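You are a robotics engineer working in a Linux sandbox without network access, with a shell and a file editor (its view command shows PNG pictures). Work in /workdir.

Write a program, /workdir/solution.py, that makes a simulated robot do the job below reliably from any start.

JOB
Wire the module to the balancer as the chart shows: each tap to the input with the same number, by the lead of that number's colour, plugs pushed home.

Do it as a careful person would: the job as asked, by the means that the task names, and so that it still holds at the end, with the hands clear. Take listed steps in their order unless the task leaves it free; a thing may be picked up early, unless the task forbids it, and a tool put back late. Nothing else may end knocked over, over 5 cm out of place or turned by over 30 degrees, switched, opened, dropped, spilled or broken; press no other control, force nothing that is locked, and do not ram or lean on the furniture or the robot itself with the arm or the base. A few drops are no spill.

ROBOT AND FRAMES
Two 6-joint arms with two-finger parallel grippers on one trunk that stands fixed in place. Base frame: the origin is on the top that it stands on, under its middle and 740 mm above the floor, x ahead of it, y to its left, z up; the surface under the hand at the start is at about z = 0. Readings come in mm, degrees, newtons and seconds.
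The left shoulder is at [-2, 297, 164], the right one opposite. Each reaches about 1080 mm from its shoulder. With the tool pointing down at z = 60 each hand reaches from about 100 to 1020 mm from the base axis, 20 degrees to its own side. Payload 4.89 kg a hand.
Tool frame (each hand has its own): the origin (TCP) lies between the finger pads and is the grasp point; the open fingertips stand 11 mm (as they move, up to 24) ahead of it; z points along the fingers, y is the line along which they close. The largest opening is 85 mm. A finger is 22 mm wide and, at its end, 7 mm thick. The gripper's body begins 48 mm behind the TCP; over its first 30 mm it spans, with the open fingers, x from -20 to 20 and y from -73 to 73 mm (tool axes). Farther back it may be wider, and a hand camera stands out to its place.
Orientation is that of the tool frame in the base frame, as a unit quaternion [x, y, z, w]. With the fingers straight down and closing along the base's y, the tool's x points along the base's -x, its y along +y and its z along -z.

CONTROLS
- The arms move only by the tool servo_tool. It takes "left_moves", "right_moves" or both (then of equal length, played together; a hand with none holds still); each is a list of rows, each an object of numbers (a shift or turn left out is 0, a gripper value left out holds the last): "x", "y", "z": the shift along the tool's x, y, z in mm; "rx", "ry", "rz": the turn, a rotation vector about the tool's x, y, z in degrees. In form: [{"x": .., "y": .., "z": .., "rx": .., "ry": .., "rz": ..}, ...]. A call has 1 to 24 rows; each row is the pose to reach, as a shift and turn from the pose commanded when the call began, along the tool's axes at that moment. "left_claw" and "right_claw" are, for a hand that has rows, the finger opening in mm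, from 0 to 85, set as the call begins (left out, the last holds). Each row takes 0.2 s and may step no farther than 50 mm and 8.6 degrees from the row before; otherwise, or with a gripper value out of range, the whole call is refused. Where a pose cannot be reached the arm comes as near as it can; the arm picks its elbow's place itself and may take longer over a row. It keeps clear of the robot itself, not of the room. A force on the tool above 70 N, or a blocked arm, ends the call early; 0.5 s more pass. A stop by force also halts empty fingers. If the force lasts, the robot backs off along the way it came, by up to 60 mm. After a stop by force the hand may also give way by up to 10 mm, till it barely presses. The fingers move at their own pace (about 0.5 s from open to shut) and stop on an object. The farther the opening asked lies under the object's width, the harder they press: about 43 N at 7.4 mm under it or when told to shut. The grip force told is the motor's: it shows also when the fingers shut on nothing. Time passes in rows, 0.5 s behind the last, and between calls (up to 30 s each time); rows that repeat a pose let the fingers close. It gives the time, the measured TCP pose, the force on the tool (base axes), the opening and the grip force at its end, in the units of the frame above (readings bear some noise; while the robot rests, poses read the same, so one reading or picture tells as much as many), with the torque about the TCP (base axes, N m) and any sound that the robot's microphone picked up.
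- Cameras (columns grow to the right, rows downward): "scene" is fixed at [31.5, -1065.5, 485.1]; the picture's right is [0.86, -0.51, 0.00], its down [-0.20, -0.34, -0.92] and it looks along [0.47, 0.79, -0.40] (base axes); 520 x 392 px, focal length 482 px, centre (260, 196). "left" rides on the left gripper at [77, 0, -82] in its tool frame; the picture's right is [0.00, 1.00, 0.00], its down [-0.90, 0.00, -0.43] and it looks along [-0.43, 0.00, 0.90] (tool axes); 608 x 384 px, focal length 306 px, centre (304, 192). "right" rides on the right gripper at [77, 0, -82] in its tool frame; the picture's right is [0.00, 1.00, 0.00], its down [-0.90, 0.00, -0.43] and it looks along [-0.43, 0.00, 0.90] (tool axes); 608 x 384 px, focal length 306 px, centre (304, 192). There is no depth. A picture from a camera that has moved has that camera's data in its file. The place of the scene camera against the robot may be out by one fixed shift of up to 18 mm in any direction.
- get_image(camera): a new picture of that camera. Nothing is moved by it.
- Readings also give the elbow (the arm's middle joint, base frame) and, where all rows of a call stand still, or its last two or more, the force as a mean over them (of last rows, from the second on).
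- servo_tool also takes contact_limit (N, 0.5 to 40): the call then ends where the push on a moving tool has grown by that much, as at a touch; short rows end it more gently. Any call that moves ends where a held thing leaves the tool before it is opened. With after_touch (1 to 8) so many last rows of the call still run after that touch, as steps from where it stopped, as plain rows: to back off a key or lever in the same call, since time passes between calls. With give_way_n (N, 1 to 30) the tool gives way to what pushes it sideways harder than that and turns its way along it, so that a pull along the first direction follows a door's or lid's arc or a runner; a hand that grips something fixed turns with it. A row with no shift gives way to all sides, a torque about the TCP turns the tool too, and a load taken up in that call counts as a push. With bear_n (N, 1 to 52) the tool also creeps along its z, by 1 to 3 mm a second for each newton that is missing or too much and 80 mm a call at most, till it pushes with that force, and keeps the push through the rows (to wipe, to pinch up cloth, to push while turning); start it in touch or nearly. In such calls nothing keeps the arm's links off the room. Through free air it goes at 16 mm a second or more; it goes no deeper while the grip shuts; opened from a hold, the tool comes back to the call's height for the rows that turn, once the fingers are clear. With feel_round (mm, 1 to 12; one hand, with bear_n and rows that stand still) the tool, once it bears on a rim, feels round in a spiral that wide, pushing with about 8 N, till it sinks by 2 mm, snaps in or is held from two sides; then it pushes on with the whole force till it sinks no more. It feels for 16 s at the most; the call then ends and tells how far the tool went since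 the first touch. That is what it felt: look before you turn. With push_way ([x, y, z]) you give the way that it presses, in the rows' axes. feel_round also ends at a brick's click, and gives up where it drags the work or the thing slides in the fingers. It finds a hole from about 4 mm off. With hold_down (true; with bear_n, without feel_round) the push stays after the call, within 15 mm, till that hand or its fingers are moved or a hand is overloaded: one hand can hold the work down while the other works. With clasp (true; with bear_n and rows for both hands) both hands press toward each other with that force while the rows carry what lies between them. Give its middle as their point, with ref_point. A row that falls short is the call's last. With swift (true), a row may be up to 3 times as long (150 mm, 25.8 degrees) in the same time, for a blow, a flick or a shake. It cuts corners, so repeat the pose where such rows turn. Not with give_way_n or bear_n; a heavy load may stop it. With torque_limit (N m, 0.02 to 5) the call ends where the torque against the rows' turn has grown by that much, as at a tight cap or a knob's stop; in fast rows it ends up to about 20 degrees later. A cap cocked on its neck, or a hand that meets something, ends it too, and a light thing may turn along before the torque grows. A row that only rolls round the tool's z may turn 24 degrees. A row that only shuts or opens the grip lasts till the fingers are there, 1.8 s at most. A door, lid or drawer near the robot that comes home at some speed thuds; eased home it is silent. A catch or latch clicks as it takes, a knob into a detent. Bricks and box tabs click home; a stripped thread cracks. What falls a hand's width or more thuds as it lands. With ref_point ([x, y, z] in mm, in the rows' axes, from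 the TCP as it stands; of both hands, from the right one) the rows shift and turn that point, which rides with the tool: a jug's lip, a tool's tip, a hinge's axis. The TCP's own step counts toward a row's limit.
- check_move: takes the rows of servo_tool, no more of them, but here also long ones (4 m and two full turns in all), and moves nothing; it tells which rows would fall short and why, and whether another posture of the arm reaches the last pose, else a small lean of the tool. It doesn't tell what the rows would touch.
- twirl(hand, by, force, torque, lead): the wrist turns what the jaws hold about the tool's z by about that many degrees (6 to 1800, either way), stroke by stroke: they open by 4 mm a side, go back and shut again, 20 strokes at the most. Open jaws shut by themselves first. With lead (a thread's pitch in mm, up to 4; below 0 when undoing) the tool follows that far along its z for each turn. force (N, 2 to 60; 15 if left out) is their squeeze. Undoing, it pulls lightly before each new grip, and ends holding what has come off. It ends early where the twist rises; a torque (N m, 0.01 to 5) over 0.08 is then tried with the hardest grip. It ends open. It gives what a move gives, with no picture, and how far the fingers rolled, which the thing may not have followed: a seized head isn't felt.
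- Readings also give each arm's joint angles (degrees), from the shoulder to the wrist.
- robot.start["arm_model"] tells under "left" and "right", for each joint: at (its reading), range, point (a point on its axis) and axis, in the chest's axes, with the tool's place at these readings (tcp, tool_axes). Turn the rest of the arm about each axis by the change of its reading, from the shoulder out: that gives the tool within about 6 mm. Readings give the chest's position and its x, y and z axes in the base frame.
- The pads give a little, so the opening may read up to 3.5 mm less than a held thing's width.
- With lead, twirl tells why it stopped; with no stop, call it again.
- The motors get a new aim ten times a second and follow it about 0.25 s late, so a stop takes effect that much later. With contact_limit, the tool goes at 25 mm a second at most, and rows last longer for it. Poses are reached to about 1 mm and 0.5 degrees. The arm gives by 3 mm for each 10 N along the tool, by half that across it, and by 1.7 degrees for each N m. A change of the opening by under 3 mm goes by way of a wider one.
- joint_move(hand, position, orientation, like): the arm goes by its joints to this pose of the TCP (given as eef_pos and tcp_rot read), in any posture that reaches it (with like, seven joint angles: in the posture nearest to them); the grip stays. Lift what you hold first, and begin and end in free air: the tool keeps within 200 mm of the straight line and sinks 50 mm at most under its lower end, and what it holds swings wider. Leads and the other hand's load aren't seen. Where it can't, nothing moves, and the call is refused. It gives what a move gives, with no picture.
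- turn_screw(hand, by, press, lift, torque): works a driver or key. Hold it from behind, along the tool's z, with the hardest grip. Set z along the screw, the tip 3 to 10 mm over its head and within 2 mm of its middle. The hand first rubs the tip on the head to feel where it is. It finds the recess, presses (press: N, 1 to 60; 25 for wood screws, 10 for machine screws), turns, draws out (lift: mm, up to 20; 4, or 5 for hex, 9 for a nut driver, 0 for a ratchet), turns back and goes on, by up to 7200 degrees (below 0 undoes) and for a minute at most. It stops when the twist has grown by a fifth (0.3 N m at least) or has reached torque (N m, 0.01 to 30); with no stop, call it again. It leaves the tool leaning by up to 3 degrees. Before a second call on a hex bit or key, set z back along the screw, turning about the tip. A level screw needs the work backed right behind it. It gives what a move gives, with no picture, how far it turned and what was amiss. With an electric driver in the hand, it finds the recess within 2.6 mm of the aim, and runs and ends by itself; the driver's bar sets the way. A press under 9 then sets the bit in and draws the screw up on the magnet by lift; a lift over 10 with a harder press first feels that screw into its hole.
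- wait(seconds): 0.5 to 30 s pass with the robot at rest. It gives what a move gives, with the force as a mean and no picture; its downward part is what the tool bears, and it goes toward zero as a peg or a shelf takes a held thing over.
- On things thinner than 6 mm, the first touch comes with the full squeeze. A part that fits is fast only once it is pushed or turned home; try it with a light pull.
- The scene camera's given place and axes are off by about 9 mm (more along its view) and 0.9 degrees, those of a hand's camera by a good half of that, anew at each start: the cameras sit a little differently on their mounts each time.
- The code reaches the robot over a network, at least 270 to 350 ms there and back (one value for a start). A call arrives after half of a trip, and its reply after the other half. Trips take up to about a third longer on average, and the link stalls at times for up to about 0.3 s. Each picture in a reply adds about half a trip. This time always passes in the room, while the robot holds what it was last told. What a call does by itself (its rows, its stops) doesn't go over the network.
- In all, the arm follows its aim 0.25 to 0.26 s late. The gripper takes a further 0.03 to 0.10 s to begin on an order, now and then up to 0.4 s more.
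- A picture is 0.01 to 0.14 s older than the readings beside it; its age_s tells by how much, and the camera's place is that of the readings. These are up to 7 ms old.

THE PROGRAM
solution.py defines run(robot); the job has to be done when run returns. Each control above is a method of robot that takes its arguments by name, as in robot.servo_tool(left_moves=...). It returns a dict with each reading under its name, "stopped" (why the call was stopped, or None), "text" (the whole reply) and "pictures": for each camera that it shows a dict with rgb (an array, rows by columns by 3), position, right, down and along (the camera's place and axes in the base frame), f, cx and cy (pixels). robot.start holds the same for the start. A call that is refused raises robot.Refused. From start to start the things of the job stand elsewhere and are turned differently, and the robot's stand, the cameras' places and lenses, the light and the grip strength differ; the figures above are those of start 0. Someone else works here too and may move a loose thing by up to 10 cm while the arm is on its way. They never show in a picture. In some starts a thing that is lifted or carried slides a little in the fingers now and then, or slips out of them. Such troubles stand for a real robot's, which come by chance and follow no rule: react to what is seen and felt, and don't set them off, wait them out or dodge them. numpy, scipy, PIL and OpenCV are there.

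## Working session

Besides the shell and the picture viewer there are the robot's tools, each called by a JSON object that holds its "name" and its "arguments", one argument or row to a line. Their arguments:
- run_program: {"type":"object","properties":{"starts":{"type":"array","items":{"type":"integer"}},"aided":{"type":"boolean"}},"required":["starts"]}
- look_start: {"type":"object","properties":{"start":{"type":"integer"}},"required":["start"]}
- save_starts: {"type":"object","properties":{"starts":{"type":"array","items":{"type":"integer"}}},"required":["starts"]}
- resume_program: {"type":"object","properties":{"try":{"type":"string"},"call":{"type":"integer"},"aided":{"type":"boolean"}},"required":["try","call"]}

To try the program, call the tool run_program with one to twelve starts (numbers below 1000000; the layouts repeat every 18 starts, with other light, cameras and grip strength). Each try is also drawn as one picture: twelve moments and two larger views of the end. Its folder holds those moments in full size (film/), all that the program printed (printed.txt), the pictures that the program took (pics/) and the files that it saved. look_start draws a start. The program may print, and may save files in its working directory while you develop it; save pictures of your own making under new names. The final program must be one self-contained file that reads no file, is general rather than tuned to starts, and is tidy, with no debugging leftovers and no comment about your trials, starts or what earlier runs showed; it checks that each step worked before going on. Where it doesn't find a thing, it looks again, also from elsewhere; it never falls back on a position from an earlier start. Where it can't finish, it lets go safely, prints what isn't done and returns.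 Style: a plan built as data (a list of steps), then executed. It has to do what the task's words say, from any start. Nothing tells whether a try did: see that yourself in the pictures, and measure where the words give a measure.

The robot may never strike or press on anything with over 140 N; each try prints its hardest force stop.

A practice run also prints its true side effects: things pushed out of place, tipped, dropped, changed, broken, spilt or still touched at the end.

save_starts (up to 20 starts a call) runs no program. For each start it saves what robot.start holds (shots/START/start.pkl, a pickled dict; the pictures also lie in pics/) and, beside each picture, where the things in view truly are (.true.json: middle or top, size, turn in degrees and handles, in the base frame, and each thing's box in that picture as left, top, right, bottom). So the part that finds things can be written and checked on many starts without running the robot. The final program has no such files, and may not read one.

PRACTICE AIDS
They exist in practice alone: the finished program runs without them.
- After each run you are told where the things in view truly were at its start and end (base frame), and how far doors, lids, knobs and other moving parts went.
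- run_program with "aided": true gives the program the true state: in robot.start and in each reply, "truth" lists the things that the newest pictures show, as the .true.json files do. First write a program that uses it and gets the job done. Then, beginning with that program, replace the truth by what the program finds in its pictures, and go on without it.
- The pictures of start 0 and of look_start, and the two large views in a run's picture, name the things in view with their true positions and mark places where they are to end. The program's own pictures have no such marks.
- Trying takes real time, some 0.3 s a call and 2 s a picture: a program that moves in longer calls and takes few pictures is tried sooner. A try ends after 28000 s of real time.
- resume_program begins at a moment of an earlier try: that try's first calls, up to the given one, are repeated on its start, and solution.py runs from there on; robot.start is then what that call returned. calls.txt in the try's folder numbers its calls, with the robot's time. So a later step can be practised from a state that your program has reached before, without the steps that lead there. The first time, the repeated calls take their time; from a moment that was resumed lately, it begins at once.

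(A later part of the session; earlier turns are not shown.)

```bash
cd /workdir && cat src/p1*.py src/p2*.py
```

```text
"""Wire the module to the balancer: eight leads, sixteen right-angle banana plugs.

A plug that stands is taken from above.  A plug that lies is taken by its pin and passed
in the air to the other hand, which then holds it pin-down.  A plug that cannot be taken
either way is first moved to a free place.  Lengths are in mm, poses are 4 x 4 matrices.
"""
import contextlib
import functools
import itertools
from collections import namedtuple

import cv2
import numpy as np
from scipy import ndimage
from scipy.optimize import least_squares, linear_sum_assignment
from scipy.spatial.transform import Rotation

HANDS = ("left", "right")
OTHER = {"left": "right", "right": "left"}
SIDE = {"left": 1.0, "right": -1.0}
UP = np.array([0.0, 0.0, 1.0])
DOWN = np.diag([-1.0, 1.0, -1.0])


class Trouble(Exception):
    """A step did not work out; the caller looks again and tries another way."""


class NoWay(Trouble):
    """A hand has no clear way to where it is wanted."""


# ---------------------------------------------------------------- poses

def pose(position=(0, 0, 0), axes=np.eye(3)):
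    T = np.eye(4)
    T[:3, :3], T[:3, 3] = axes, position
    return T


def turn(axis, degrees):
    return Rotation.from_rotvec(unit(axis) * degrees, degrees=True).as_matrix()


def unit(v):
    v = np.asarray(v, float)
    return v / (np.linalg.norm(v, axis=-1, keepdims=True) + 1e-12)


def frame(z, x):
    """Axes with the given z, and x as near to the given one as it can be."""
    z = unit(z)
    x = unit(x - z * np.dot(x, z))
    return np.column_stack([x, np.cross(z, x), z])


def inverse(T):
    return pose(-T[:3, :3].T @ T[:3, 3], T[:3, :3].T)


def carry(T, points):
    return np.asarray(points) @ T[:3, :3].T + T[:3, 3]


def shifted(T, by):
    return pose(T[:3, 3] + by, T[:3, :3])


def backed(T, by):
    return shifted(T, -by * T[:3, 2])


def jiggled(poses, spread, random):
    """Each pose shifted and turned at random along its own axes; the spread is in mm and degrees."""
    steps = random.normal(size=(len(poses), 6)) * spread * random.uniform(0.2, 1.3, (len(poses), 1))
    change = np.tile(np.eye(4), (len(poses), 1, 1))
    change[:, :3, :3], change[:, :3, 3] = Rotation.from_rotvec(steps[:, 3:], degrees=True).as_matrix(), steps[:, :3]
    return poses @ change


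def angle_between(A, B):
    return np.degrees(np.arccos(np.clip((np.sum(A[..., :3, :3] * B[..., :3, :3], axis=(-2, -1)) - 1) / 2, -1, 1)))


def distance(a, b):
    return float(np.linalg.norm(np.subtract(a, b)))


def dots(a, b):
    return np.sum(a * b, axis=-1)


def wrapped(degrees):
    return (degrees + 180) % 360 - 180


def bearing(v):
    return np.degrees(np.arctan2(v[..., 1], v[..., 0]))


def heading(T):
    """The bearing of the x axis once the pose is swung, the shortest way, till its z points down."""
    return np.degrees(np.arctan2(T[..., 1, 0] + T[..., 0, 1], T[..., 0, 0] - T[..., 1, 1]))


class Box:
    """A solid box: the pose of its middle, its size, and the paints that parts of it could be taken for."""

    def __init__(self, T, size, paints=()):
        self.T, self.half, self.paints = T, np.asarray(size, float) / 2, paints

    def gap(self, points):
        """Signed distance of the points from the box."""
        return box_gap(np.abs((points - self.T[:3, 3]) @ self.T[:3, :3]) - self.half)

    def corners(self):
        return carry(self.T, np.array(list(itertools.product((-1, 1), repeat=3))) * self.half)

    def hit(self, eye, rays, swell=0.0):
        """How many ray lengths from the eye each ray meets the box (infinite if never), and on which face."""
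        start, rays = (eye - self.T[:3, 3]) @ self.T[:3, :3], rays @ self.T[:3, :3] + 1e-9
        middle, spread = -start / rays, (self.half + swell) / np.abs(rays)
        enter, leave = (middle - spread).max(axis=-1), (middle + spread).min(axis=-1)
        return np.where((enter < leave) & (enter > 0), enter, np.inf), (middle - spread).argmax(axis=-1)


def box_gap(beyond):
    """Signed distance from a box, given how far a point is beyond its faces along each axis."""
    return np.linalg.norm(np.maximum(beyond, 0), axis=-1) + np.minimum(beyond.max(axis=-1), 0)


# ---------------------------------------------------------------- the robot's body

SHOULDER = np.array([60.0, -420.0, 164.0])
UPPER_ARM, FOREARM, WRIST_ASIDE, WRIST_OUT, TOOL_LENGTH = 425.0, 392.0, 134.0, 100.0, 242.0
JOINT_LOW = np.array([-165, -90, 12, -60, 14, -172])
JOINT_HIGH = np.array([165, 105, 158, 265, 166, 172])
LINK_RADII = np.array([80, 68, 64, 50, 48, 48, 48, 50, 62, 62, 44, 42, 42, 42, 44, 44, 44, 44, 44, 42, 42])
FOOT_BALLS = 2
JOINT_SWEEP = np.array([10.0, 10.0, 7.0, 5.0, 4.5, 2.0])


def solve_arm(hand, poses):
    """Joint angles, how far they are within the arm's limits, and the middles of balls that cover its links."""
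    poses = np.asarray(poses).reshape(-1, 4, 4)
    mirror = np.array([1.0, -SIDE[hand], 1.0])
    x, z, p = (poses[:, :3, k] * mirror for k in (0, 2, 3))
    wrist = p - TOOL_LENGTH * z - SHOULDER
    radius = np.hypot(wrist[:, 0], wrist[:, 1])
    q1 = np.arctan2(wrist[:, 1], wrist[:, 0]) - np.arcsin(np.minimum(WRIST_ASIDE / radius, 1))
    out = np.column_stack([np.cos(q1), np.sin(q1), 0 * q1])
    aside = np.cross(UP, out)
    n = unit(np.cross(z, aside))
    end = wrist - WRIST_OUT * n - WRIST_ASIDE * aside
    far, high = dots(end, out), end[:, 2]
    bend = (far ** 2 + high ** 2 - UPPER_ARM ** 2 - FOREARM ** 2) / (2 * UPPER_ARM * FOREARM)
    q3 = np.arccos(np.clip(bend, -1, 1))
    q2 = np.arctan2(far, high) - np.arctan2(FOREARM * np.sin(q3), UPPER_ARM + FOREARM * np.cos(q3))
    q4 = q2 + q3 + np.arctan2(n[:, 2], dots(n, out))
    q5 = np.arccos(np.clip(dots(z, aside), -1, 1))
    q6 = np.arctan2(dots(np.cross(-n, x), z), dots(-n, x))
    q = np.degrees(np.column_stack([q1, q2, q3, q4, q5, q6]))
    slack = np.minimum(radius - WRIST_ASIDE - 25, 10 * np.minimum(q - JOINT_LOW, JOINT_HIGH - q).min(axis=1))
    elbow = UPPER_ARM * (np.sin(q2)[:, None] * out + np.cos(q2)[:, None] * UP)
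    balls = [0 * out - 110 * UP, 0 * out]
    balls += [138 * aside + t * elbow for t in np.linspace(0, 1, 7)]
    balls += [elbow + t * (end - elbow) for t in np.linspace(0, 1, 6)]
    balls += [end - 20 * aside, end + 70 * aside, wrist - 115 * n, wrist - 15 * z, wrist + 40 * z, wrist + 85 * z]
    return q, slack, (np.stack(balls, axis=1) + SHOULDER) * mirror


def place_tool(hand, joints):
    """The poses of the tool at these joint angles."""
    q1, q2, q3, q4, q5, q6 = np.radians(joints).T[..., None]
    out = np.hstack([np.cos(q1), np.sin(q1), 0 * q1])
    aside = np.cross(UP, out)
    n = np.cos(q4 - q2 - q3) * out + np.sin(q4 - q2 - q3) * UP
    z = np.cos(q5) * aside + np.sin(q5) * np.cross(aside, n)
    x = -np.cos(q6) * n - np.sin(q6) * np.cross(z, n)
    end = sum(length * (np.sin(q) * out + np.cos(q) * UP) for length, q in ((UPPER_ARM, q2), (FOREARM, q2 + q3)))
    p = SHOULDER + end + WRIST_OUT * n + WRIST_ASIDE * aside + TOOL_LENGTH * z
    x, z, p = (v * [1, -SIDE[hand], 1] for v in (x, z, p))
    poses = np.tile(np.eye(4), (len(p), 1, 1))
    poses[:, :3] = np.stack([x, np.cross(z, x), z, p], axis=2)
    return poses


def wrist_yaw(hand, poses):
    """How far the joints turn the tool about the vertical, whole turns included."""
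    joints = solve_arm(hand, poses)[0]
    return SIDE[hand] * (joints[:, 5] - joints[:, 0])


def fingertip(opening):
    """How far the fingertips stand ahead of the TCP."""
    return 23.8 - 57.0 + np.sqrt(57.0 ** 2 - max(opening / 2 - 5, 0) ** 2)


@functools.cache
def hand_balls(opening):
    """Balls that cover the hand, as rows of x, y, z, radius in the tool frame; the fingers come first."""
    h, tip = opening / 2, fingertip(opening)
    balls = []
    for s in (-1, 1):
        balls += [(x, s * (h + 3.2), tip - z, 3.2) for x in (-8, 0, 8) for z in (3.2, 12, 24)]
        balls += [(x, s * (h + 9), tip - z, 4.2) for x in (-4, 4) for z in (10, 22, 34)]
    for s in (-1, 1):
        balls += [(x, s * (h + y), tip - z, 10) for x in (-5, 5) for y, z in ((8, 46), (23, 51))]
        balls += [(0, s * (h / 2 + 38), -50, 15), (0, s * (h / 4 + 52), -72, 15), (0, s * (h / 2 + 10), -52, 20)]
    balls += [(0, -22, -82, 24), (0, 22, -82, 24), (0, 0, -128, 42), (-42, 0, -94, 20), (-42, 0, -114, 20),
              (81, 0, -101, 23), (53, 0, -116, 10)]
    return np.array(balls, float)


FINGER_BALLS = 30
COARSE_BALLS = np.r_[0:FINGER_BALLS:4, FINGER_BALLS:len(hand_balls(0))]


def finger_blocks(opening):
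    """Middles and sizes of the blocks that make up the finger on the tool's +y side."""
    h, tip = opening / 2, fingertip(opening)
    spans = np.array([[[-11, h, tip - 38], [11, h + 6.5, tip]], [[-8, h, tip - 42], [8, h + 13, tip - 6]],
                      [[-15, h, tip - 62], [15, h + 33, tip - 42]], [[-20, -20, -150], [20, 70, tip - 62]]])
    return zip(spans.mean(axis=1), spans[:, 1] - spans[:, 0])


def hand_gap(points, opening):
    """Distance of points (tool frame) from the fingers and their linkage."""
    folded = np.concatenate([np.abs(points[..., :2]), points[..., 2:]], axis=-1)
    return np.min([box_gap(np.abs(folded - middle) - size / 2) for middle, size in finger_blocks(opening)], axis=0)


Posture = namedtuple("Posture", "joints slack links hand radii")


def posture(hand, poses, opening):
    poses = np.asarray(poses).reshape(-1, 4, 4)
    joints, slack, links = solve_arm(hand, poses)
    balls = hand_balls(round(opening))
    placed = balls[:, :3] @ poses[:, :3, :3].transpose(0, 2, 1) + poses[:, None, :3, 3]
    return Posture(joints, slack, links, placed, balls[:, 3])


def ball_gap(a, radii_a, b, radii_b):
    """For each pose, the least distance between two sets of balls."""
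    squares = dots(a, a)[:, :, None] + dots(b, b)[:, None, :] - 2 * a @ b.transpose(0, 2, 1)
    return (np.sqrt(np.maximum(squares, 0)) - radii_a[:, None] - radii_b).min(axis=(1, 2))


MAST = np.array([[10, 0, 35, 70], [-50, 0, 90, 60]] + [[-80 - 22 * k, 0, 160 + 70 * k, 45] for k in range(10)], float)


def self_gap(a):
    """How far the hand and wrist are from their own arm and from the mast, beyond what they must keep."""
    ends = np.concatenate([a.hand[:, 3::6], a.hand[:, -7:], a.links[:, -6:]], axis=1)
    radii = np.concatenate([a.radii[3::6], a.radii[-7:], LINK_RADII[-6:]])
    own = ball_gap(ends, radii, a.links[:, :7], LINK_RADII[:7]) - 22
    forearm = ball_gap(a.hand[:, -7:], a.radii[-7:], a.links[:, 9:14], LINK_RADII[9:14]) - 12
    body = np.concatenate([ends, a.links[:, FOOT_BALLS:-6]], axis=1)
    mast = ball_gap(body, np.concatenate([radii, LINK_RADII[FOOT_BALLS:-6]]), MAST[None, :, :3], MAST[:, 3]) - 15
    return np.minimum(np.minimum(own, forearm), mast)


def hands_gap(a, b):
    """How far two hands are from each other, beyond what they must keep; fingers may meet."""
    n = FINGER_BALLS
    return np.minimum(ball_gap(a.hand[:, n:], a.radii[n:], b.hand, b.radii),
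                      ball_gap(a.hand[:, :n], a.radii[:n], b.hand[:, n:], b.radii[n:])) - 6


def arms_gap(a, b):
    """How far two arms are from each other, beyond what they must keep."""
    return np.min([hands_gap(a, b), ball_gap(a.links, LINK_RADII, b.links, LINK_RADII) - 30,
                   ball_gap(a.links, LINK_RADII, b.hand[:, COARSE_BALLS], b.radii[COARSE_BALLS]) - 25,
                   ball_gap(a.hand[:, COARSE_BALLS], a.radii[COARSE_BALLS], b.links, LINK_RADII) - 25], axis=0)


def room_gap(a, solids, margin):
    """How far an arm is from the bench and the solids, beyond the margin (links keep more)."""
    middles = np.concatenate([a.hand, a.links[:, FOOT_BALLS + 1:]], axis=1)
    radii = np.concatenate([a.radii, LINK_RADII[FOOT_BALLS + 1:] + 15])
    radii = radii + np.reshape(margin, (-1, 1)) * (np.arange(len(radii)) < len(a.radii))
    gap = (middles[..., 2] - radii).min(axis=1)
    for solid in solids:
        gap = np.minimum(gap, (solid.gap(middles) - radii).min(axis=1))
    return gap


# ---------------------------------------------------------------- moving

STEP_MM, STEP_DEGREES = 46.0, 8.3
SWIFT_MM, SWIFT_DEGREES = 75.0, 17.0
LEASH, CARRY_LIMIT = 335.0, 9.0
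PARKING = {hand: [pose([x, SIDE[hand] * y, z], DOWN) for x, y, z in
                  ((400, 370, 380), (400, 520, 380), (430, 220, 400), (370, 380, 580), (330, 660, 560), (200, 200, 580),
                   (130, 760, 480))]
           for hand in HANDS}
Load = namedtuple("Load", "clearance anchor leash")


def straight(A, B, step=STEP_MM):
    """Poses on the straight line from A (left out) to B."""
    count = int(max(distance(A[:3, 3], B[:3, 3]) / step, angle_between(A, B) / STEP_DEGREES)) + 1
    swing = Rotation.from_matrix(A[:3, :3].T @ B[:3, :3]).as_rotvec()
    return [pose(A[:3, 3] + t * (B[:3, 3] - A[:3, 3]), A[:3, :3] @ Rotation.from_rotvec(t * swing).as_matrix())
            for t in np.arange(1, count + 1) / count]


def sweep(a, b):
    """Roughly how far the hand moves between two sets of joint angles."""
    return np.linalg.norm((a - b) * JOINT_SWEEP, axis=-1)


def joint_line(a, b, step=22.0):
    return np.linspace(a, b, int(sweep(a, b) / step) + 2)[1:]


def joint_path(hand, a, b, step, degrees):
    """Poses of the tool, at most so far apart, as the joints turn evenly from a (left out) to b."""
    poses = place_tool(hand, np.linspace(a, b, 21))
    longest = max(np.linalg.norm(np.diff(poses[:, :3, 3], axis=0), axis=1).max() / step,
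                  angle_between(poses[1:], poses[:-1]).max() / degrees)
    return list(place_tool(hand, np.linspace(a, b, int(20 * longest) + 2)[1:]))


def explore(start, goal, allowed, patience, random):
    """Joint angles that lead from start to goal in allowed lines, found by growing a tree from each; or None."""
    trees = [[[start]], [[goal]]]
    for count in range(patience):
        branches, own = {}, count % 2
        target = trees[own][random.integers(len(trees[own]))][-1]
        target = target + random.normal(size=6) * random.choice([25, 60, 130, 260]) / JOINT_SWEEP
        for k in (own, 1 - own):
            branch = trees[k][sweep(np.array([branch[-1] for branch in trees[k]]), target).argmin()]
            line = joint_line(branch[-1], target)
            free = np.cumprod(allowed(line)).sum()
            if free == len(line) or free > 2:
                target = line[-1] if free == len(line) else line[free - 2]
                branches[k] = branch + [target]
                trees[k].append(branches[k])
            if k not in branches:
                break
        else:
            if free == len(line):
                stops = branches[0] + branches[1][-2::-1]
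                kept = [0]
                while kept[-1] < len(stops) - 1:
                    kept.append(next(k for k in range(len(stops) - 1, 0, -1)
                                     if k == kept[-1] + 1 or allowed(joint_line(stops[kept[-1]], stops[k])).all()))
                return [stops[k] for k in kept]
    return None


class Rig:
    """The two arms: their readings, and moves that keep clear of the room and of each other."""

    def __init__(self, robot):
        self.robot = robot
        self.solids, self.loose, self.aside, self.loads, self.mat = [], [], {}, {}, {}
        self.at, self.opening, self.force = {}, {}, {}
        self.heard, self.stopped, self.random = [], None, np.random.default_rng(0)
        self.mount = {hand: (np.eye(4), np.zeros(3)) for hand in HANDS}
        self.read(robot.start)
        self.aim = dict(self.at)

    def read(self, reply):
        for hand in HANDS:
            axes = Rotation.from_quat(reply[hand + "_tcp_rot"]).as_matrix()
            self.at[hand] = pose(reply[hand + "_eef_pos"] + self.mount[hand][1], axes)
            self.opening[hand] = reply[hand + "_grip_width"]
            self.force[hand] = np.array(reply[hand + "_wrist_force"])

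    def adopt(self, mounts):
        """Take over each camera's place on its hand and each arm's shift against the bench."""
        for hand in HANDS:
            change = mounts[hand][1] - self.mount[hand][1]
            self.at[hand], self.aim[hand] = shifted(self.at[hand], change), shifted(self.aim[hand], change)
        self.mount = mounts

    def times_heard(self, sound):
        return sum(line.count(sound) for line in self.heard)

    def picture(self, hand):
        return View(hand, self.robot.get_image(camera=hand)["pictures"][hand], self)

    def play(self, paths, claws=None, **options):
        """Run the hands along their lists of poses.  True if they came to the ends."""
        count = max(len(path) for path in paths.values())
        paths = {hand: list(path) + [path[-1]] * (count - len(path)) for hand, path in paths.items()}
        arguments = {hand + "_claw": float(opening) for hand, opening in (claws or {}).items()}
        first = 0
        while first < count:
            last = first + 1
            while last < min(count, first + 24) and all(
                    angle_between(self.aim[hand], path[last]) < 165 for hand, path in paths.items()):
                last += 1
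            for hand, path in paths.items():
                arguments[hand + "_moves"] = [self.row(inverse(self.aim[hand]) @ T) for T in path[first:last]]
            try:
                reply = self.robot.servo_tool(**arguments, **options)
            except self.robot.Refused as refusal:
                raise Trouble(f"a move was refused: {refusal}")
            self.read(reply)
            self.heard += [line for line in reply["text"].splitlines() if line.startswith("heard")]
            self.stopped = reply["stopped"]
            arrived = self.stopped is None
            for hand, path in paths.items():
                at, goal = self.at[hand], path[last - 1]
                off = max(distance(at[:3, 3], goal[:3, 3]) - 0.5 * np.linalg.norm(self.force[hand]), 3 * angle_between(at, goal))
                arrived &= off < 14
                if self.stopped and angle_between(self.aim[hand], goal) < 1 and angle_between(at, goal) < 2:
                    self.aim[hand] = pose(at[:3, 3], goal[:3, :3])
                else:
                    short = off > 4 or f"{hand} hand out of reach" in reply["text"]
                    self.aim[hand] = at if self.stopped or short or "bear_n" in options else goal
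            if not arrived:
                return False
            arguments, first = {}, last
        return True

    @staticmethod
    def row(T):
        values = np.concatenate([T[:3, 3], Rotation.from_matrix(T[:3, :3]).as_rotvec(degrees=True)])
        return dict(zip(("x", "y", "z", "rx", "ry", "rz"), map(float, values)))

    def line(self, hand, goal, step=STEP_MM, **options):
        return self.play({hand: straight(self.aim[hand], goal, step)}, **options)

    def settle(self, hand, goal, tolerance, limit):
        """Go to the goal and nudge the hand till its readings agree.  False if it touched something."""
        if not self.line(hand, goal, contact_limit=limit):
            return False
        for _ in range(5):
            error = carry(goal, [0, 0, 35]) - carry(self.at[hand], [0, 0, 35])
            if np.linalg.norm(error - 0.6 * goal[:3, 2] * (error @ goal[:3, 2])) < tolerance:
                break
            if not self.line(hand, shifted(self.aim[hand], 0.65 * error), contact_limit=limit):
                return False
        return True

    def claw(self, hand, opening):
        self.play({hand: [self.aim[hand]]}, {hand: opening})
        return self.opening[hand]

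    def furnish(self, solids, loose):
        """Take note of what the arms must not touch, and of the spaces where loose leads and plugs may be."""
        self.solids, self.loose = solids, loose
        for hand in HANDS:
            parked = [posture(hand, T, 85) for T in PARKING[hand][3:6]]
            self.aside[hand] = [arm for arm in parked if room_gap(arm, solids, 8)[0] > 0]

    def gap(self, hand, poses, opening, margin=8.0, other=None):
        """For each pose, the room to spare; the other arm stands as given, or else makes way as best it can."""
        own = posture(hand, poses, opening)
        apart = np.max([arms_gap(own, arm) for arm in ([other] if other else self.aside[OTHER[hand]])], axis=0)
        return np.min([room_gap(own, self.solids, margin), self_gap(own), apart, own.slack], axis=0)

    def headroom(self, hand, poses, opening):
        """For each pose, how far the hand is above the space where loose leads and plugs may be."""
        own = posture(hand, poses, opening)
        return np.min([(space.gap(own.hand) - own.radii).min(axis=1) for space in self.loose], axis=0)

    def standing(self, hand):
        return posture(hand, self.aim[hand], self.opening[hand])

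    def corridor(self, hand, goal, opening):
        """A test of joint angles on the way to the goal: clear of all things, above the loose leads except at
        the ends, and within reach of a held lead's other end."""
        other, load = self.standing(OTHER[hand]), self.loads.get(hand, Load(0.0, None, 0.0))
        ends = np.array([self.aim[hand], goal])
        end_joints, end_headroom = solve_arm(hand, ends)[0], self.headroom(hand, ends, opening)
        cramped = min(self.gap(hand, ends[0], opening, -2, other)[0] - 1.5, 0)

        def allowed(joints):
            poses, away = place_tool(hand, joints), sweep(joints[:, None], end_joints)
            good = self.gap(hand, poses, opening, np.minimum(0.1 * away.min(axis=1) - 2, 8), other) >= cramped * (away[:, 0] < 200)
            aside = np.linalg.norm(poses[:, None, :2, 3] - ends[:, :2, 3], axis=2)
            good &= self.headroom(hand, poses, opening) > np.minimum((end_headroom + 1.5 * aside - 12).min(axis=1), load.clearance - 6)
            if load.anchor is not None:
                leash = max(load.leash, distance(ends[0, :3, 3], load.anchor) + 15)
                good &= np.linalg.norm(poses[:, :3, 3] - load.anchor, axis=1) < leash
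            return good

        return allowed

    def route(self, hand, goal, opening, patience):
        """A clear path to the goal: up, across and down if that will do, or else any that can be found."""
        allowed, clearance = self.corridor(hand, goal, opening), self.loads[hand].clearance if hand in self.loads else 0
        first, last = solve_arm(hand, [self.aim[hand], goal])[0]
        if not allowed(last[None])[0] or distance(place_tool(hand, last[None])[0], goal) > 0.1:
            return None
        ends = []
        for T in (self.aim[hand], goal):
            raised = [shifted(T, UP * by) for by in range(0, 260, 10)]
            ends.append(raised[np.argmax(self.headroom(hand, raised, opening) > clearance + 2)])
        top = max(T[2, 3] for T in ends)
        for way in [ends] + [[shifted(T, UP * (top + rise - T[2, 3])) for T in ends] for rise in (0, 30, 80)]:
            stops = [first, *solve_arm(hand, way)[0], last]
            if allowed(np.vstack([joint_line(a, b) for a, b in itertools.pairwise(stops)])).all():
                break
        else:
            stops = explore(first, last, allowed, patience, self.random)
        if stops is None:
            return None
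        steps = (STEP_MM, STEP_DEGREES) if hand in self.loads else (SWIFT_MM, SWIFT_DEGREES)
        legs = [joint_path(hand, a, b, *steps) for a, b in itertools.pairwise(stops) if sweep(a, b) > 0.01] or [[goal]]
        return [T for leg in legs for T in leg + leg[-1:] * (hand not in self.loads)]

    def go(self, hand, goal, patience, claw=None):
        """Go to the goal if there is a route: swiftly with an empty hand, feeling for a caught lead with a full one."""
        early = claw is not None and claw < self.opening[hand] + 2
        path = self.route(hand, goal, claw if early else self.opening[hand], patience)
        if path is None:
            return False
        manner = {"contact_limit": CARRY_LIMIT} if hand in self.loads else {"swift": True}
        arrived = self.play({hand: path}, {hand: claw} if early else None, **manner)
        if self.stopped:
            raise Trouble(f"the {hand} hand was stopped on its way")
        if arrived and claw is not None and not early:
            self.claw(hand, claw)
        return arrived

    def travel(self, hand, goal, claw=None):
        """Take the hand to the goal; the other hand, if it is empty, makes way."""
        other = OTHER[hand]
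        fixed = self.standing(other) if other in self.loads else None
        if self.gap(hand, goal, self.opening[hand] if claw is None else claw, -2, fixed)[0] > 0:
            for patience in (0, 100, 250):
                if patience > 100 and not self.loads:
                    self.park(hand, [self.aim[other]])
                if patience and fixed is None:
                    line = joint_line(*solve_arm(hand, [self.aim[hand], goal])[0], 120)
                    self.park(other, [*place_tool(hand, line), shifted(goal, UP * 80)])
                if self.go(hand, goal, patience, claw):
                    return
        raise NoWay(f"the {hand} hand finds no clear way")

    def park(self, hand, wanted):
        """Take an empty hand well away from the poses that are wanted for the other one."""
        other = posture(OTHER[hand], wanted, 85)
        places = [self.aim[hand]] + [T for T in PARKING[hand] if self.gap(hand, T, 85)[0] > 0]
        merit = np.array([min(arms_gap(posture(hand, T, 85), other).min(), 120)
                          - 0.04 * distance(T[:3, 3], self.aim[hand][:3, 3]) for T in places])
        for k in itertools.takewhile(lambda k: k > 0, np.argsort(-merit)[:4]):
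            if self.go(hand, places[k], 80):
                return
```

```bash
cd /workdir && cat src/p5*.py src/p7*.py
```

```text
# ---------------------------------------------------------------- the bench

CHART_WIDTH, CHART_LEAN, STRIPE_PITCH = 423.0, 30.0, 49.0
LABEL_BEHIND, LABEL_SIZE = 45.0, (23.0, 200.0)
Socket = namedtuple("Socket", "box number")


def on_floor(place):
    return pose([place[0], place[1], 0], turn(UP, np.degrees(place[2])))


def hands_for(point):
    """Both hands, first the one that is better placed to work at this point."""
    return sorted(HANDS, key=lambda hand: abs(distance(point[:2], SHOULDER[:2] * [1, -SIDE[hand]]) - 470))


class Bench:
    """What stands on the bench, and the pictures that tell of it."""

    def __init__(self, rig):
        self.rig = rig
        self.rows, self.tables, self.chart, self.plugged = {}, {}, None, {}
        unexplored = [Box(pose([450, 0, 60]), [500, 1400, 130]), Box(pose([800, 0, 120]), [300, 1000, 260])]
        rig.furnish(unexplored, unexplored)

    def look(self, hand, T=None):
        if T is not None:
            self.rig.travel(hand, T)
        view = self.rig.picture(hand)
        if self.tables:
            plugs = [Box(self.seated(socket), [18, 17, 32], (colour,)) for socket, colour in self.plugged.items()]
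            interpret(view, self.things() + plugs, self.tables[hand])
        return view

    def try_looks(self, hand, poses):
        """Pictures from those of the poses that the hand can get to."""
        views = []
        for T in poses:
            try:
                views.append(self.look(hand, T))
            except Trouble:
                continue
        return views

    def sockets(self, name):
        return socket_places(self.rows[name], SOCKET_TOP[name])

    def seated(self, socket, yaw=0.0, row=None):
        """The pose of a plug that is home in this socket; at yaw 0 its boot points to the other box."""
        row = self.rows[socket.box] if row is None else row
        yaw += np.degrees(row[2]) + 180 * (socket.box == "balancer")
        return pose(socket_places(row, SOCKET_TOP[socket.box])[socket.number] + UP * BODY[2], turn(UP, yaw) @ DOWN)

    def boot_has_room(self, socket, yaw):
        tip = carry(self.seated(socket, yaw), [24, 0, 0])
        return all(distance(tip, self.seated(other)[:3, 3]) > 17 for other in self.plugged)

    def strips(self):
        base = on_floor(self.rows["balancer"])
        return [Box(base @ pose([x, y, 12]), [42, 168, 24]) for x in (-15, 205) for y in (-280, 280)]

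    def holes(self):
        return np.vstack([carry(strip.T, [[0, y, 12] for y in (-63, -21, 21, 63)]) for strip in self.strips()])

    def things(self):
        """Boxes for all that stands on the bench."""
        module, base = on_floor(self.rows["module"]), on_floor(self.rows["balancer"])
        things = [Box(module @ pose([14, 0, 50]), [102, 256, 100], ("black", "yellow", "blue", "white")),
                  Box(base @ pose([-5, 0, 27.5]), [80, 278, 55], ("white",))]
        things += self.strips() + [Box(base @ pose([2, y, 2]), [22, 22, 5], ("white", "black")) for y in (-153, 153)]
        things += [Box(base @ pose([590, 0, 30]), [90, 2000, 60], COLOURS),
                   Box(base @ pose([200, 800, 0]), [2000, 80, 2], COLOURS)]
        if self.chart is not None:
            things += [Box(self.board() @ pose([0, 150, -20]), [CHART_WIDTH + 6, 306, 44], COLOURS),
                       Box(self.chart @ pose([110, 0, 5]), [190, CHART_WIDTH + 10, 10], COLOURS)]
        return things

    def board(self):
        """The chart's face: x to the reader's right, y up the board, from the middle of its lower edge."""
        return self.chart @ pose(axes=turn([0, 1, 0], CHART_LEAN) @ frame([-1, 0, 0], np.array([0.0, -1.0, 0.0])))

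    def furnish(self):
        module, base = on_floor(self.rows["module"]), on_floor(self.rows["balancer"])
        solids = self.things() + [Box(base @ pose([200, 885, 500]), [3000, 200, 1400])]
        if self.chart is None:
            solids.append(Box(base @ pose([430, 0, 130]), [280, 600, 260]))
        self.rig.furnish(solids, [Box(base, [3000, 3000, 100]), Box(base @ pose([95, 0, 0]), [290, 760, 140]),
                                  Box(base @ pose([50, 0, 0]), [200, 300, 240]),
                                  Box(module @ pose([-20, 0, 0]), [190, 290, 310])])

    def side_looks(self, side):
        x, y = self.rows["balancer"][:2]
        return [looking(np.array([x + dx, y + side * 290, 390]), lean) for dx, lean in ((70, 0), (260, 8))]

    def find_boxes(self):
        """Find both rows of sockets and calibrate the cameras on them."""
        rig, views = self.rig, []
        rig.travel("left", PARKING["left"][0])
        for eye in ([420, -20, 590], [380, -160, 520], [380, 120, 520]):
            views += self.try_looks("right", [looking(np.array(eye, float))])
            self.rows = {name: find_row(views, name) for name in SOCKET_TOP}
            if all(row is not None for row in self.rows.values()):
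                break
        else:
            raise Trouble("the module and the balancer were not found")
        self.furnish()
        middle = np.append((self.rows["module"][:2] + self.rows["balancer"][:2]) / 2, 0)
        for hand in HANDS[::-1]:
            side = SIDE[hand]
            poses = [looking(middle + [0, side * 110, 290], 18, -side * 90), looking(middle + [50, 0, 390]),
                     looking(middle + [0, -side * 70, 290], 22, side * 90), looking(middle + [-90, 0, 270], 25)]
            rig.park(OTHER[hand], poses)
            views += self.try_looks(hand, poses + self.side_looks(side))
        mounts, self.rows, misfit = calibrate(views, self.rows)
        if misfit > 0.8:
            raise Trouble("the cameras could not be calibrated")
        rig.adopt(mounts)
        for hand in HANDS:
            rig.mat[hand] = np.median([view.mat for view in views if view.hand == hand], axis=0)
            self.tables[hand] = paint_table(rig.mat[hand])
        self.furnish()

    def row_seen(self, view, box):
        """The row of sockets as the rings in this picture place it, or None if they are not near where they were."""
        row, places = self.rows[box], rings_on_level(view, SOCKET_TOP[box])[1]
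        apart = np.linalg.norm(places[:, None] - self.sockets(box), axis=2)
        near = apart.min(axis=1) < 7
        if not near.any():
            return None
        return least_squares(lambda new: np.append((socket_places(new, SOCKET_TOP[box])[apart.argmin(axis=1)[near]] - places[near]),
                                                   20 * (new[2] - row[2])), row, loss="soft_l1", f_scale=0.4).x

    def label_seen(self, view):
        """The module's row of sockets as its yellow label in this picture places it, or None."""
        image = (view.rgb + 1.0) * MAT_PAINT / view.mat
        yellow = (image[..., 1] > 1.8 * image[..., 2]) & (image[..., 0] > 0.7) & (image[..., 0] < 1.45 * image[..., 1])
        yellow = cv2.morphologyEx(yellow.astype(np.uint8), cv2.MORPH_CLOSE, np.ones((9, 9), np.uint8))

        def best_fit(row, reach, cell):
            span = np.arange(-reach, reach + 1.0, cell)
            grid = carry(on_floor(row), np.dstack(np.meshgrid(span, span, SOCKET_TOP["module"])))
            pixels = view.project(grid + on_floor(row)[:3, 0] * LABEL_BEHIND)
            shown = (view.sample(yellow, pixels) * view.inside(pixels)).astype(np.float32)
            size = tuple(int(length / cell) | 1 for length in LABEL_SIZE)
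            cover = cv2.blur(cv2.blur(shown, size, borderType=cv2.BORDER_CONSTANT), (3, 3))
            return cover.max(), *grid.reshape(-1, 3)[cover.argmax(), :2], row[2]

        row = self.rows["module"]
        for yaws, reach, cell in ((range(-36, 37, 3), 240, 3), (np.arange(-2, 2.1, 0.5), 115, 1)):
            cover, *row = max(best_fit(np.add(row, [0, 0, np.radians(yaw)]), reach, cell) for yaw in yaws)
        return np.array(row) if cover > 0.85 else None

    def find_module_again(self):
        """Look whether the module has been moved, and take note of where it is."""
        x, y = self.rows["module"][:2]
        free = [hand for hand in hands_for([x, y]) if hand not in self.rig.loads]
        for hand, (ahead, aside, lean) in itertools.product(free, ((50, 0, 0), (40, 110, 0), (110, 190, -8))):
            for view in self.try_looks(hand, [looking(np.array([x + ahead, y + SIDE[hand] * aside, 430]), lean)]):
                row = self.label_seen(view)
                if row is not None:
                    if np.abs((row - self.rows["module"]) * [1, 1, 100]).max() > 4:
                        self.rows["module"] = row
                        self.keep_to_rings([view])
                    return

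    def keep_to_rings(self, views):
        """Place the module anew by its rings.  False if the pictures show none where they were."""
        rows = [row for row in (self.row_seen(view, "module") for view in views) if row is not None]
        if rows:
            self.rows["module"] = rows[0]
        self.furnish()
        return bool(rows)

    def follow_module(self, views):
        if not self.keep_to_rings(views):
            self.find_module_again()

    def free_places(self, views, colour, here, load, hand, shunned):
        """Bare spots on the mat, not far from here, with room round them for the hands; the best first."""
        x, y = self.rows["balancer"][:2]
        grid = np.mgrid[-140:340:4, -640:640:4, 3:4].reshape(3, 120, 320).transpose(1, 2, 0) + [x, y, 0]
        others = [k for name, k in PAINT_INDEX.items() if name != colour]
        seen = np.array([view.sees(grid) for view in views])
        covered = [view.sample(cv2.blur(view.shares[..., others].sum(axis=2, dtype=np.uint8), (3, 3)), view.project(grid)) > 150
                   for view in views]
        bare = seen.any(axis=0) & ~(seen & covered).any(axis=0)
        room = np.min([solid.gap(grid) * (1 if solid.corners()[:, 2].max() < 30 else 0.55) for solid in self.rig.solids], axis=0)
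        merit = np.minimum(4 * ndimage.distance_transform_edt(bare), 45) + np.minimum(1.5 * room, 80)
        merit -= 0.06 * np.linalg.norm(grid - here, axis=2) + np.maximum(170 - np.abs(grid[..., 1] - y), 0)
        for place in shunned:
            merit -= 0.6 * np.maximum(60 - np.linalg.norm(grid - place, axis=2), 0)
        if load.anchor is not None:
            merit -= np.maximum(np.linalg.norm(grid - load.anchor, axis=2) - LEASH + 50, 0)
        for h in HANDS:
            reach = np.linalg.norm(grid[..., :2] - SHOULDER[:2] * [1, -SIDE[h]], axis=2)
            merit -= (200 if h == hand else 40) * (reach < 280) + (200 if h == hand else 10) * (reach > 780)
        for _ in range(12):
            place = grid.reshape(-1, 3)[merit.argmax()]
            merit[np.linalg.norm(grid - place, axis=2) < 45] = -np.inf
            yield place

    def chart_place(self, view):
        """The pose of the middle of the chart's lower edge, from the corners of its white margin, or None."""
        image = (view.rgb + 1.0) * MAT_PAINT / view.mat
        plain = (np.abs(image[..., 0] / image[..., 2] - 1.02) < 0.14) & (image.sum(axis=2) > 2.4)
        plain = cv2.morphologyEx(plain.astype(np.uint8), cv2.MORPH_OPEN, np.ones((13, 13), np.uint8))
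        places = view.on_level(np.argwhere(plain)[:, ::-1].astype(float), 0)
        ahead = places[:, :2] - self.rows["balancer"][:2]
        places = places[(ahead[:, 0] > 255) & (np.abs(ahead[:, 1]) < 420) & view.sees(places, -3)]
        if len(places) == 0:
            return None
        left, right = (places[np.argmin(places[:, 0] + k * places[:, 1])] for k in (-0.5, 0.5))
        if abs(distance(left, right) - CHART_WIDTH) > 14:
            return None
        return on_floor([*(left + right)[:2] / 2, np.arctan2(right[0] - left[0], left[1] - right[1])])

    def read_chart(self):
        """Find the chart and give the colours of its stripes, number 1 first."""
        x, y = self.rows["balancer"][:2]
        hand = "left" if y > 0 else "right"
        for shift, lean in (([200, 0, 480], 34), ([230, 60, 430], 34), ([230, -60, 430], 34), ([140, 0, 520], 38)):
            for view in self.try_looks(hand, [looking(np.add([x, y, 0.0], shift), lean)]):
                self.chart = self.chart_place(view)
                if self.chart is None:
                    continue
                stripes = [[[(k - 3.5) * STRIPE_PITCH, up, 0] for up in range(122, 196, 4)] for k in range(8)]
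                rgb = view.sample(view.rgb, view.project(carry(self.board(), np.array(stripes))))
                likely = paint_likelihoods(self.tables[hand], rgb)[..., :8] + 1e-9
                shares = (likely / likely.sum(axis=2, keepdims=True)).mean(axis=1)
                numbers, colours = linear_sum_assignment(-shares)
                if np.sort(shares[numbers, colours])[1] > 0.35:
                    self.furnish()
                    return [COLOURS[k] for k in colours]
        raise Trouble("the chart could not be read")

    def spots(self, views, colour, least=1):
        """Places where the pictures show a lump of this colour as thick as a plug, the surest first."""
        maps, lines = [], []
        for view in views:
            scale = view.f / max(view.eye[2] - 20, 100) * -view.T[2, 2]
            blurred = cv2.GaussianBlur(evidence(view, colour), (0, 0), 3.6 * scale)
            peaks = (blurred > 0.1) & (blurred == ndimage.maximum_filter(blurred, int(14 * scale) | 1))
            pixels = np.argwhere(peaks)[np.argsort(-blurred[peaks])[:12], ::-1].astype(float)
            maps.append(blurred)
            lines += [view.on_level(pixels[:, None], np.arange(7.0, 125, 4)[:, None])]
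        points = np.concatenate(lines)
        seen = np.array([view.sees(points, 8) for view in views])
        values = np.array([view.sample(blurred, view.project(points)) for view, blurred in zip(views, maps)])
        gaps = np.min([points[..., 2]] + [thing.gap(points) for thing in self.rig.solids], axis=0)
        scores = (values * seen).sum(axis=0) / (seen.sum(axis=0) + 0.4) - 0.001 * points[..., 2]
        scores[(gaps < 3) | (gaps > 36) | (seen.sum(axis=0) < min(len(views) - 1, least))] = -1
        scores[np.hypot(points[..., 0] - SHOULDER[0], np.abs(points[..., 1]) + SHOULDER[1]) < 84] = -1
        found = []
        for k in np.argsort(-scores.max(axis=1)):
            point, score = points[k, scores[k].argmax()], scores[k].max()
            if score > 0.12 and all(distance(point, other) > 26 for other, _ in found):
                found.append((point, score))
        return found

    def standing_spots(self, views, colour):
        """Places where the pictures show a plug of this colour that stands in a hole of a strip."""
        found, maps = [], [cv2.blur(evidence(view, colour), (5, 5)) for view in views]
        for point in self.holes() + UP * BODY[2]:
            back = point + UP * BODY[2]
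            showing = [view for view, own in zip(views, maps) if view.sees(back) and view.sample(own, view.project(back)) > -0.2]
            if showing:
                poses = np.array([pose(point, turn(UP, yaw) @ DOWN) for yaw in range(0, 360, 20)])
                score, ideal = np.sum([Patch(view, colour, point).score(poses, 1.1) for view in showing], axis=0)
                if (score / (ideal + 100)).max() > 0.28:
                    found.append(point)
        return found

    def near_look(self, hand, point, wish, reach=185.0):
        """A picture of the point from near by; wish rates the directions of sight."""
        rig = self.rig
        leans = [np.eye(3)] + [turn(axis, by) for axis in ([1, 0, 0], [0, 1, 0]) for by in (-42, -22, 22, 42)]
        sights = [CAMERA_IN_TOOL[:3, :3] @ unit([x, y, 1]) for x in (-0.55, 0, 0.55) for y in (-0.35, 0.02)]
        axes = np.array([turn(UP, yaw) @ lean @ DOWN for yaw in range(0, 360, 45) for lean in leans])
        ways = np.concatenate([axes @ sight for sight in sights])
        poses = np.tile(np.eye(4), (len(ways), 1, 1))
        poses[:, :3, :3] = np.tile(axes, (len(sights), 1, 1))
        poses[:, :3, 3] = point - reach * ways - poses[:, :3, :3] @ CAMERA_IN_TOOL[:3, 3]
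        merit = wish(ways) - 0.08 * np.abs(solve_arm(hand, poses)[0] - solve_arm(hand, rig.aim[hand])[0]).max(axis=1)
        for offset in ([0, 0, 0], [12, 0, 0], [-12, 0, 0], [0, 12, 0], [0, -12, 0]):
            merit -= 9 * np.any([thing.hit(point + offset, -ways)[0] < reach for thing in self.things()], axis=0)
        other = rig.standing(OTHER[hand]) if OTHER[hand] in rig.loads else None
        headroom = rig.headroom(hand, poses, 85)
        usable = (rig.gap(hand, poses, 85, 20, other) > 0) & (headroom > -25) & (ways[:, 2] < -0.2)
        for k in [k for k in np.argsort(-merit - 1.5 * np.minimum(headroom, 0)) if usable[k]][:4]:
            try:
                rig.travel(hand, poses[k], 85)
                return self.look(hand)
            except Trouble:
                continue
        raise Trouble(f"the {hand} hand cannot get a look")

    def close_look(self, point, earlier):
        """A picture of the point from a side that the earlier pictures lack."""
        def wish(ways):
            slant = np.degrees(np.arccos(-ways[:, 2]))
            apart = [np.degrees(np.arccos(np.clip(ways @ unit(point - view.eye), -1, 1))) for view in earlier]
            return np.minimum(np.min(apart, axis=0), 52) - np.maximum(slant - 40, 0) if earlier else -np.abs(slant - 22)

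        hand = earlier[-1].hand if earlier else hands_for(point)[0]
        for hand, reach in itertools.product((hand, OTHER[hand]), (185.0, 240.0)):
            try:
                return self.near_look(hand, point, wish, reach)
            except Trouble:
                continue
        raise Trouble("no hand can get a close look")


# ---------------------------------------------------------------- grasps

TIP = fingertip(0)
WIDTHS = {"top": (11.3, 14.0), "pin": (2.6, 5.2), "body": (10.5, 19.0), "lead": (0.7, 7.5), "ends": (47.0, 54.0)}
END_OPENING, END_SQUEEZE = 58, 45.5
Grasp = namedtuple("Grasp", "merit kind hand T opening")
Course = namedtuple("Course", "far_end start bend")


def clutter(views, T, colour, reach):
    """Points on leads and other plugs within reach of this plug, and which of them have its colour."""
    shape = (reach + 1, reach + 1, reach // 3 + 15)
    corner = np.array([T[0, 3] - reach, T[1, 3] - reach, max(T[2, 3] - shape[2], 2)])
    cells = np.indices(shape, np.int16).reshape(3, -1).T
    parts = [Box(T, 2 * BODY + 2), Box(T @ pose([0, 0, 25]), [6, 6, 21])]
    for view in views:
        painted = view.shares[..., :BACKDROP].max(axis=2) > 50
        cells = np.vstack([some[view.sample(painted, view.project(corner + 2 * some)) | ~view.sees(corner + 2 * some, 0)]
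                           for some in np.array_split(cells, len(cells) // 50000 + 1)])
    alive, votes = np.ones((len(cells), 8), bool), np.zeros((len(cells), 8), np.int8)
    for view in views:
        points = corner + 2 * cells
        shares = view.shares[..., :8].copy()
        shares[..., PAINT_INDEX["yellow"]] += view.shares[..., PAINT_INDEX["gold"]]
        shares = cv2.morphologyEx(shares, cv2.MORPH_OPEN, np.ones((3, 3), np.uint8))
        pixels = view.project(points)
        body, pin = (part.hit(view.eye, points - view.eye)[0] for part in parts)
        seen = view.sees(points, 0) & (np.minimum(body, pin) > 1)
        alive &= ~seen[:, None] | (view.sample(shares, pixels) > 100)
        telling = np.tile(seen[:, None], 8)
        telling[:, PAINT_INDEX["white"]] &= np.isinf(view.sample(view.known_depth, pixels))
        telling[:, PAINT_INDEX["yellow"]] &= np.isinf(pin)
        telling[:, PAINT_INDEX[colour]] &= np.isinf(body)
        cells, alive, votes = (a[alive.any(axis=1)] for a in (cells, alive, votes + telling))
    points = corner + 2.0 * cells
    alive &= (votes >= 2) & (np.min([part.gap(points) for part in parts], axis=0) > 2)[:, None]
    for flags in alive.T:
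        grid = np.zeros(shape, bool)
        grid[tuple(cells[flags].T)] = True
        lumps = ndimage.label(grid, np.ones((3, 3, 3)))[0][tuple(cells[flags].T)]
        flags[flags] = np.bincount(lumps)[lumps] >= 16
    return points[alive.any(axis=1)], alive[alive.any(axis=1), PAINT_INDEX[colour]]


def lead_course(T, lead, far_end):
    """Where the plug's lead ends, its bearing a little way from the plug, and the angle between the two."""
    here, way = carry(T, LEAD_ROOT), T[:3, 0]
    for _ in range(7):
        offsets = lead - here
        lengths = np.linalg.norm(offsets, axis=1)
        ahead = offsets[(lengths > 6) & (lengths < 14) & (offsets @ way > 0.4 * lengths)]
        if len(ahead) >= 3:
            here, way = here + ahead.mean(axis=0), unit(ahead.mean(axis=0))
    run = (here - T[:3, 3] + 50 * way) * [1, 1, 0]
    start = bearing(run) if np.linalg.norm(run) > 25 else heading(T)
    if far_end is None:
        far_end = T[:3, 3] + turn(UP, start) @ [250, 0, 0]
    return Course(far_end, start, wrapped(start - bearing(far_end - T[:3, 3])))


def reaching(point, z, x, depth):
    """The tool pose whose fingertips reach this far past the point."""
    return pose(point + (depth - TIP) * unit(z), frame(z, x))


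def top_grips(pitches=(0,), depths=(24,)):
    """Grips from behind on the narrow sides of the body, as tool poses in the plug's frame."""
    return [reaching(np.array([0, 0, depth - 11 * abs(np.sin(np.radians(pitch))) - BODY[2]]), turn([0, 1, 0], pitch) @ UP,
                     np.array([side, 0.0, 0.0]), 0) for side in (-1, 1) for pitch in pitches for depth in depths]


def off_the_mat(tool, opening):
    """The tool pose, drawn back as far as it takes for the fingertips to clear the mat, and how far that is."""
    lowest = carry(tool, finger_points(opening))[:, 2].min()
    by = max(0.9 - lowest, 0) / max(-tool[2, 2], 0.1)
    return backed(tool, by), by


def grasp_options(T, lead, leaning):
    """Ways to take a plug, as (kind, tool pose, opening, cost); lead holds points on its lead."""
    pin, options = T[:3, 2], []
    for grip in top_grips((0, -16, 16, -32, 32), (24, 18, 14)):
        cost = 2.5 * (grip[0, 0] > 0) + 5 * abs(grip[0, 2]) + 0.2 * abs(grip[2, 3] + 16)
        options += [("top", T @ grip, opening, cost + 0.2 * (23 - opening)) for opening in (23, 19)]
    if abs(pin[2]) < 0.8:
        square, upright = frame(pin, -UP)[:, 0], np.degrees(np.arcsin(pin[2]))
        for roll, pitch in itertools.product((0, -12, 12, -25, 25, -40, 40), (0, upright, -14, 14, -28, 28)):
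            z = turn(pin, roll) @ turn(np.cross(pin, square), pitch) @ square
            for along, depth, opening in itertools.product((29, 31, 33), (3.5, 7), (17, 11)):
                tool, _ = off_the_mat(reaching(carry(T, [0, 0, along]), z, -pin, depth), opening)
                held = carry(inverse(tool) @ T, PIN_POINTS)
                hold = np.sort(np.minimum(TIP - held[:, 2], 5) * (np.abs(held[:, 0]) < 11.5))[-4:]
                if hold.min() > 1.6:
                    options.append(("pin", tool, opening, 6 + 0.04 * abs(pitch) + 0.5 * (along - 29) - 0.8 * hold.mean()
                                    + 0.25 * (17 - opening)))
    for axis, along, side, lean in itertools.product((0, 1), (0, -9), (-1, 1), (0, -30, 30)):
        if abs(T[2, axis]) < 0.6 and (axis, along) != (0, 0):
            z = turn(T[:3, axis], lean) @ frame(T[:3, axis], -UP)[:, 0]
            tool, by = off_the_mat(reaching(carry(T, [0, 0, along]), z, side * np.cross(T[:3, axis], z), 5), 25)
            options += [("body", backed(tool, more), 25, 11 + 0.3 * (by + more)) for more in (0, 3) if by + more < 6]
    boot = carry(T, LEAD_ROOT)
    leans = [-UP] + [turn(UP, yaw) @ turn([0, 1, 0], 28) @ -UP for yaw in range(0, 360, 90) if leaning]
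    _, firsts = np.unique(lead // 9, axis=0, return_index=True)
    for point in lead[firsts]:
        near = lead[np.linalg.norm(lead - point, axis=1) < 9]
        if len(near) >= 10:
            point = near.mean(axis=0)
            _, extent, (way, *_) = np.linalg.svd(near - point, full_matrices=False)
            if extent[1] < 0.55 * extent[0]:
                for side, z, (depth, opening) in itertools.product((-1, 1), leans, ((9, 19), (7, 13), (3, 13))):
                    if abs(z @ way) < 0.8:
                        tool, by = off_the_mat(reaching(point, z, side * way, depth), opening)
                        cost = 12.5 + 0.06 * distance(point, boot) - 0.3 * (depth - by) - 0.1 * (opening - 13)
                        options.append(("lead", tool, opening, cost))
    return options


def end_options(T):
    """Ways to take a plug between its back and the tip of its pin."""
    options = []
    for closing, extra in ((T[:3, 2], 0), (unit(T[:3, 2] * [1, 1, 0]), 3)):
        for lean, side, aside, depth in itertools.product(range(-36, 37, 12), (-1, 1), (0, -3, 3, -5, 5), (9, 6)):
            z = turn(closing, lean) @ frame(closing, -UP)[:, 0]
            x = side * np.cross(closing, z)
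            tool = reaching(carry(T, [0, 0, PIN_LENGTH / 2]) + aside * x, z, x, depth + TIP - fingertip(50))
            tool, by = off_the_mat(tool, END_OPENING)
            if depth - by > 3:
                options.append(("ends", tool, END_OPENING, extra + 0.8 * abs(aside) - 0.4 * (depth - by)))
    return options if abs(T[2, 2]) < 0.8 else []


def side_options(T):
    """Ways to take a plug as deep as can be between the fingers, by two long sides of its body."""
    normal, options = T[:3, np.abs(T[2, :2]).argmin()], []
    for closing in (normal, unit(normal * [1, 1, 0])):
        for lean, side, aside, depth in itertools.product(range(-30, 31, 15), (-1, 1), (0, -4, 4), range(2, 17, 2)):
            z = turn(closing, lean) @ frame(closing, -UP)[:, 0]
            x = side * np.cross(closing, z)
            tool = reaching(carry(T, [0, 0, 5]) + aside * x, z, x, depth)
            options.append(("body", tool, 25, 0.4 * abs(aside) - 1.5 * min(depth, 8) - 0.3 * depth))
    return options if abs(normal[2]) < 0.6 else []


@functools.cache
def finger_points(opening):
    """Points on the outside of both fingers (tool frame)."""
    cells = np.array(list(itertools.product((-1, 0, 1), (-1, 1), (-0.3, 0.3, 0.7, 1))))
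    points = np.vstack([middle + cells * size / 2 for middle, size in list(finger_blocks(opening))[:2]])
    return np.vstack([points, points * [1, -1, 1]])


def rank_grasps(rig, T, options, points, own, most=300):
    """Those of the ways to take this plug that the hands can make, the best first; points lie on what is in the way."""
    things = [solid for solid in rig.solids if solid.gap(T[:3, 3]) < 200]
    plug = carry(T, np.vstack([np.mgrid[-1:1.1:0.5, -1:1.1:0.5, -1:1.1:0.25].reshape(3, -1).T * BODY, BOOT_POINTS[:4]]))
    rated = []
    apart = ~own | (Box(T @ pose([12, 0, BOOT_AT]), [16, 4, 4]).gap(points) > 5)
    points, own = points[apart], own[apart]
    for kind, tool, opening, cost in options:
        slant = np.degrees(np.arccos(np.clip(-tool[2, 2], -1, 1)))
        fingers = carry(tool, finger_points(opening))
        room = min([thing.gap(fingers).min() for thing in things] + [9])
        if slant > 52 or fingers[:, 2].min() < 0.6 or room < 0.8:
            continue
        back = inverse(tool)
        if kind in ("pin", "lead"):
            body = carry(back, plug)
            if min(hand_gap(body, 4).min(), hand_gap(body, opening).min()) < 1.2:
                continue
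        local = carry(back, points)
        local, same = (a[(np.abs(local[:, 0]) < 19) & (local[:, 2] < TIP + 4)] for a in (local, own))
        if kind == "lead":
            local = local[~same | (np.abs(local[:, 1]) > 5)]
        gaps = np.sort(np.append(hand_gap(local, opening), [9] * 5))
        caught = (np.abs(local[:, 0]) < 11.5) & (np.abs(local[:, 1]) < opening / 2) & (local[:, 2] < TIP - 0.5)
        merit = np.clip(gaps[4], 0, 3) + 1.2 * min(room, 3) - cost - 0.07 * slant
        merit -= 7 * min(np.sum(gaps < 0) / 25, 1.5) + 13 * min(caught.sum() / 16, 1)
        rated.append((merit, kind, tool, opening))
    rated = sorted(rated, key=lambda option: -option[0])
    grasps = []
    for hand, kind in itertools.product(HANDS, WIDTHS):
        best = [option for option in rated if option[1] == kind][:most]
        if best:
            tools = np.array([option[2] for option in best])
            opening = END_OPENING if kind == "ends" else 20
            clear = np.all([rig.gap(hand, tools @ pose([0, 0, -by]), opening, -1) > 0 for by in (0, 25, 60)], axis=0)
            far = 0.004 * distance(T[:3, 3], SHOULDER * [1, -SIDE[hand], 0])
            grasps += [Grasp(merit - far, kind, hand, tool, opening)
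                       for (merit, _, tool, opening), ok in zip(best, clear) if ok]
    return sorted(grasps, key=lambda grasp: -grasp.merit)
```

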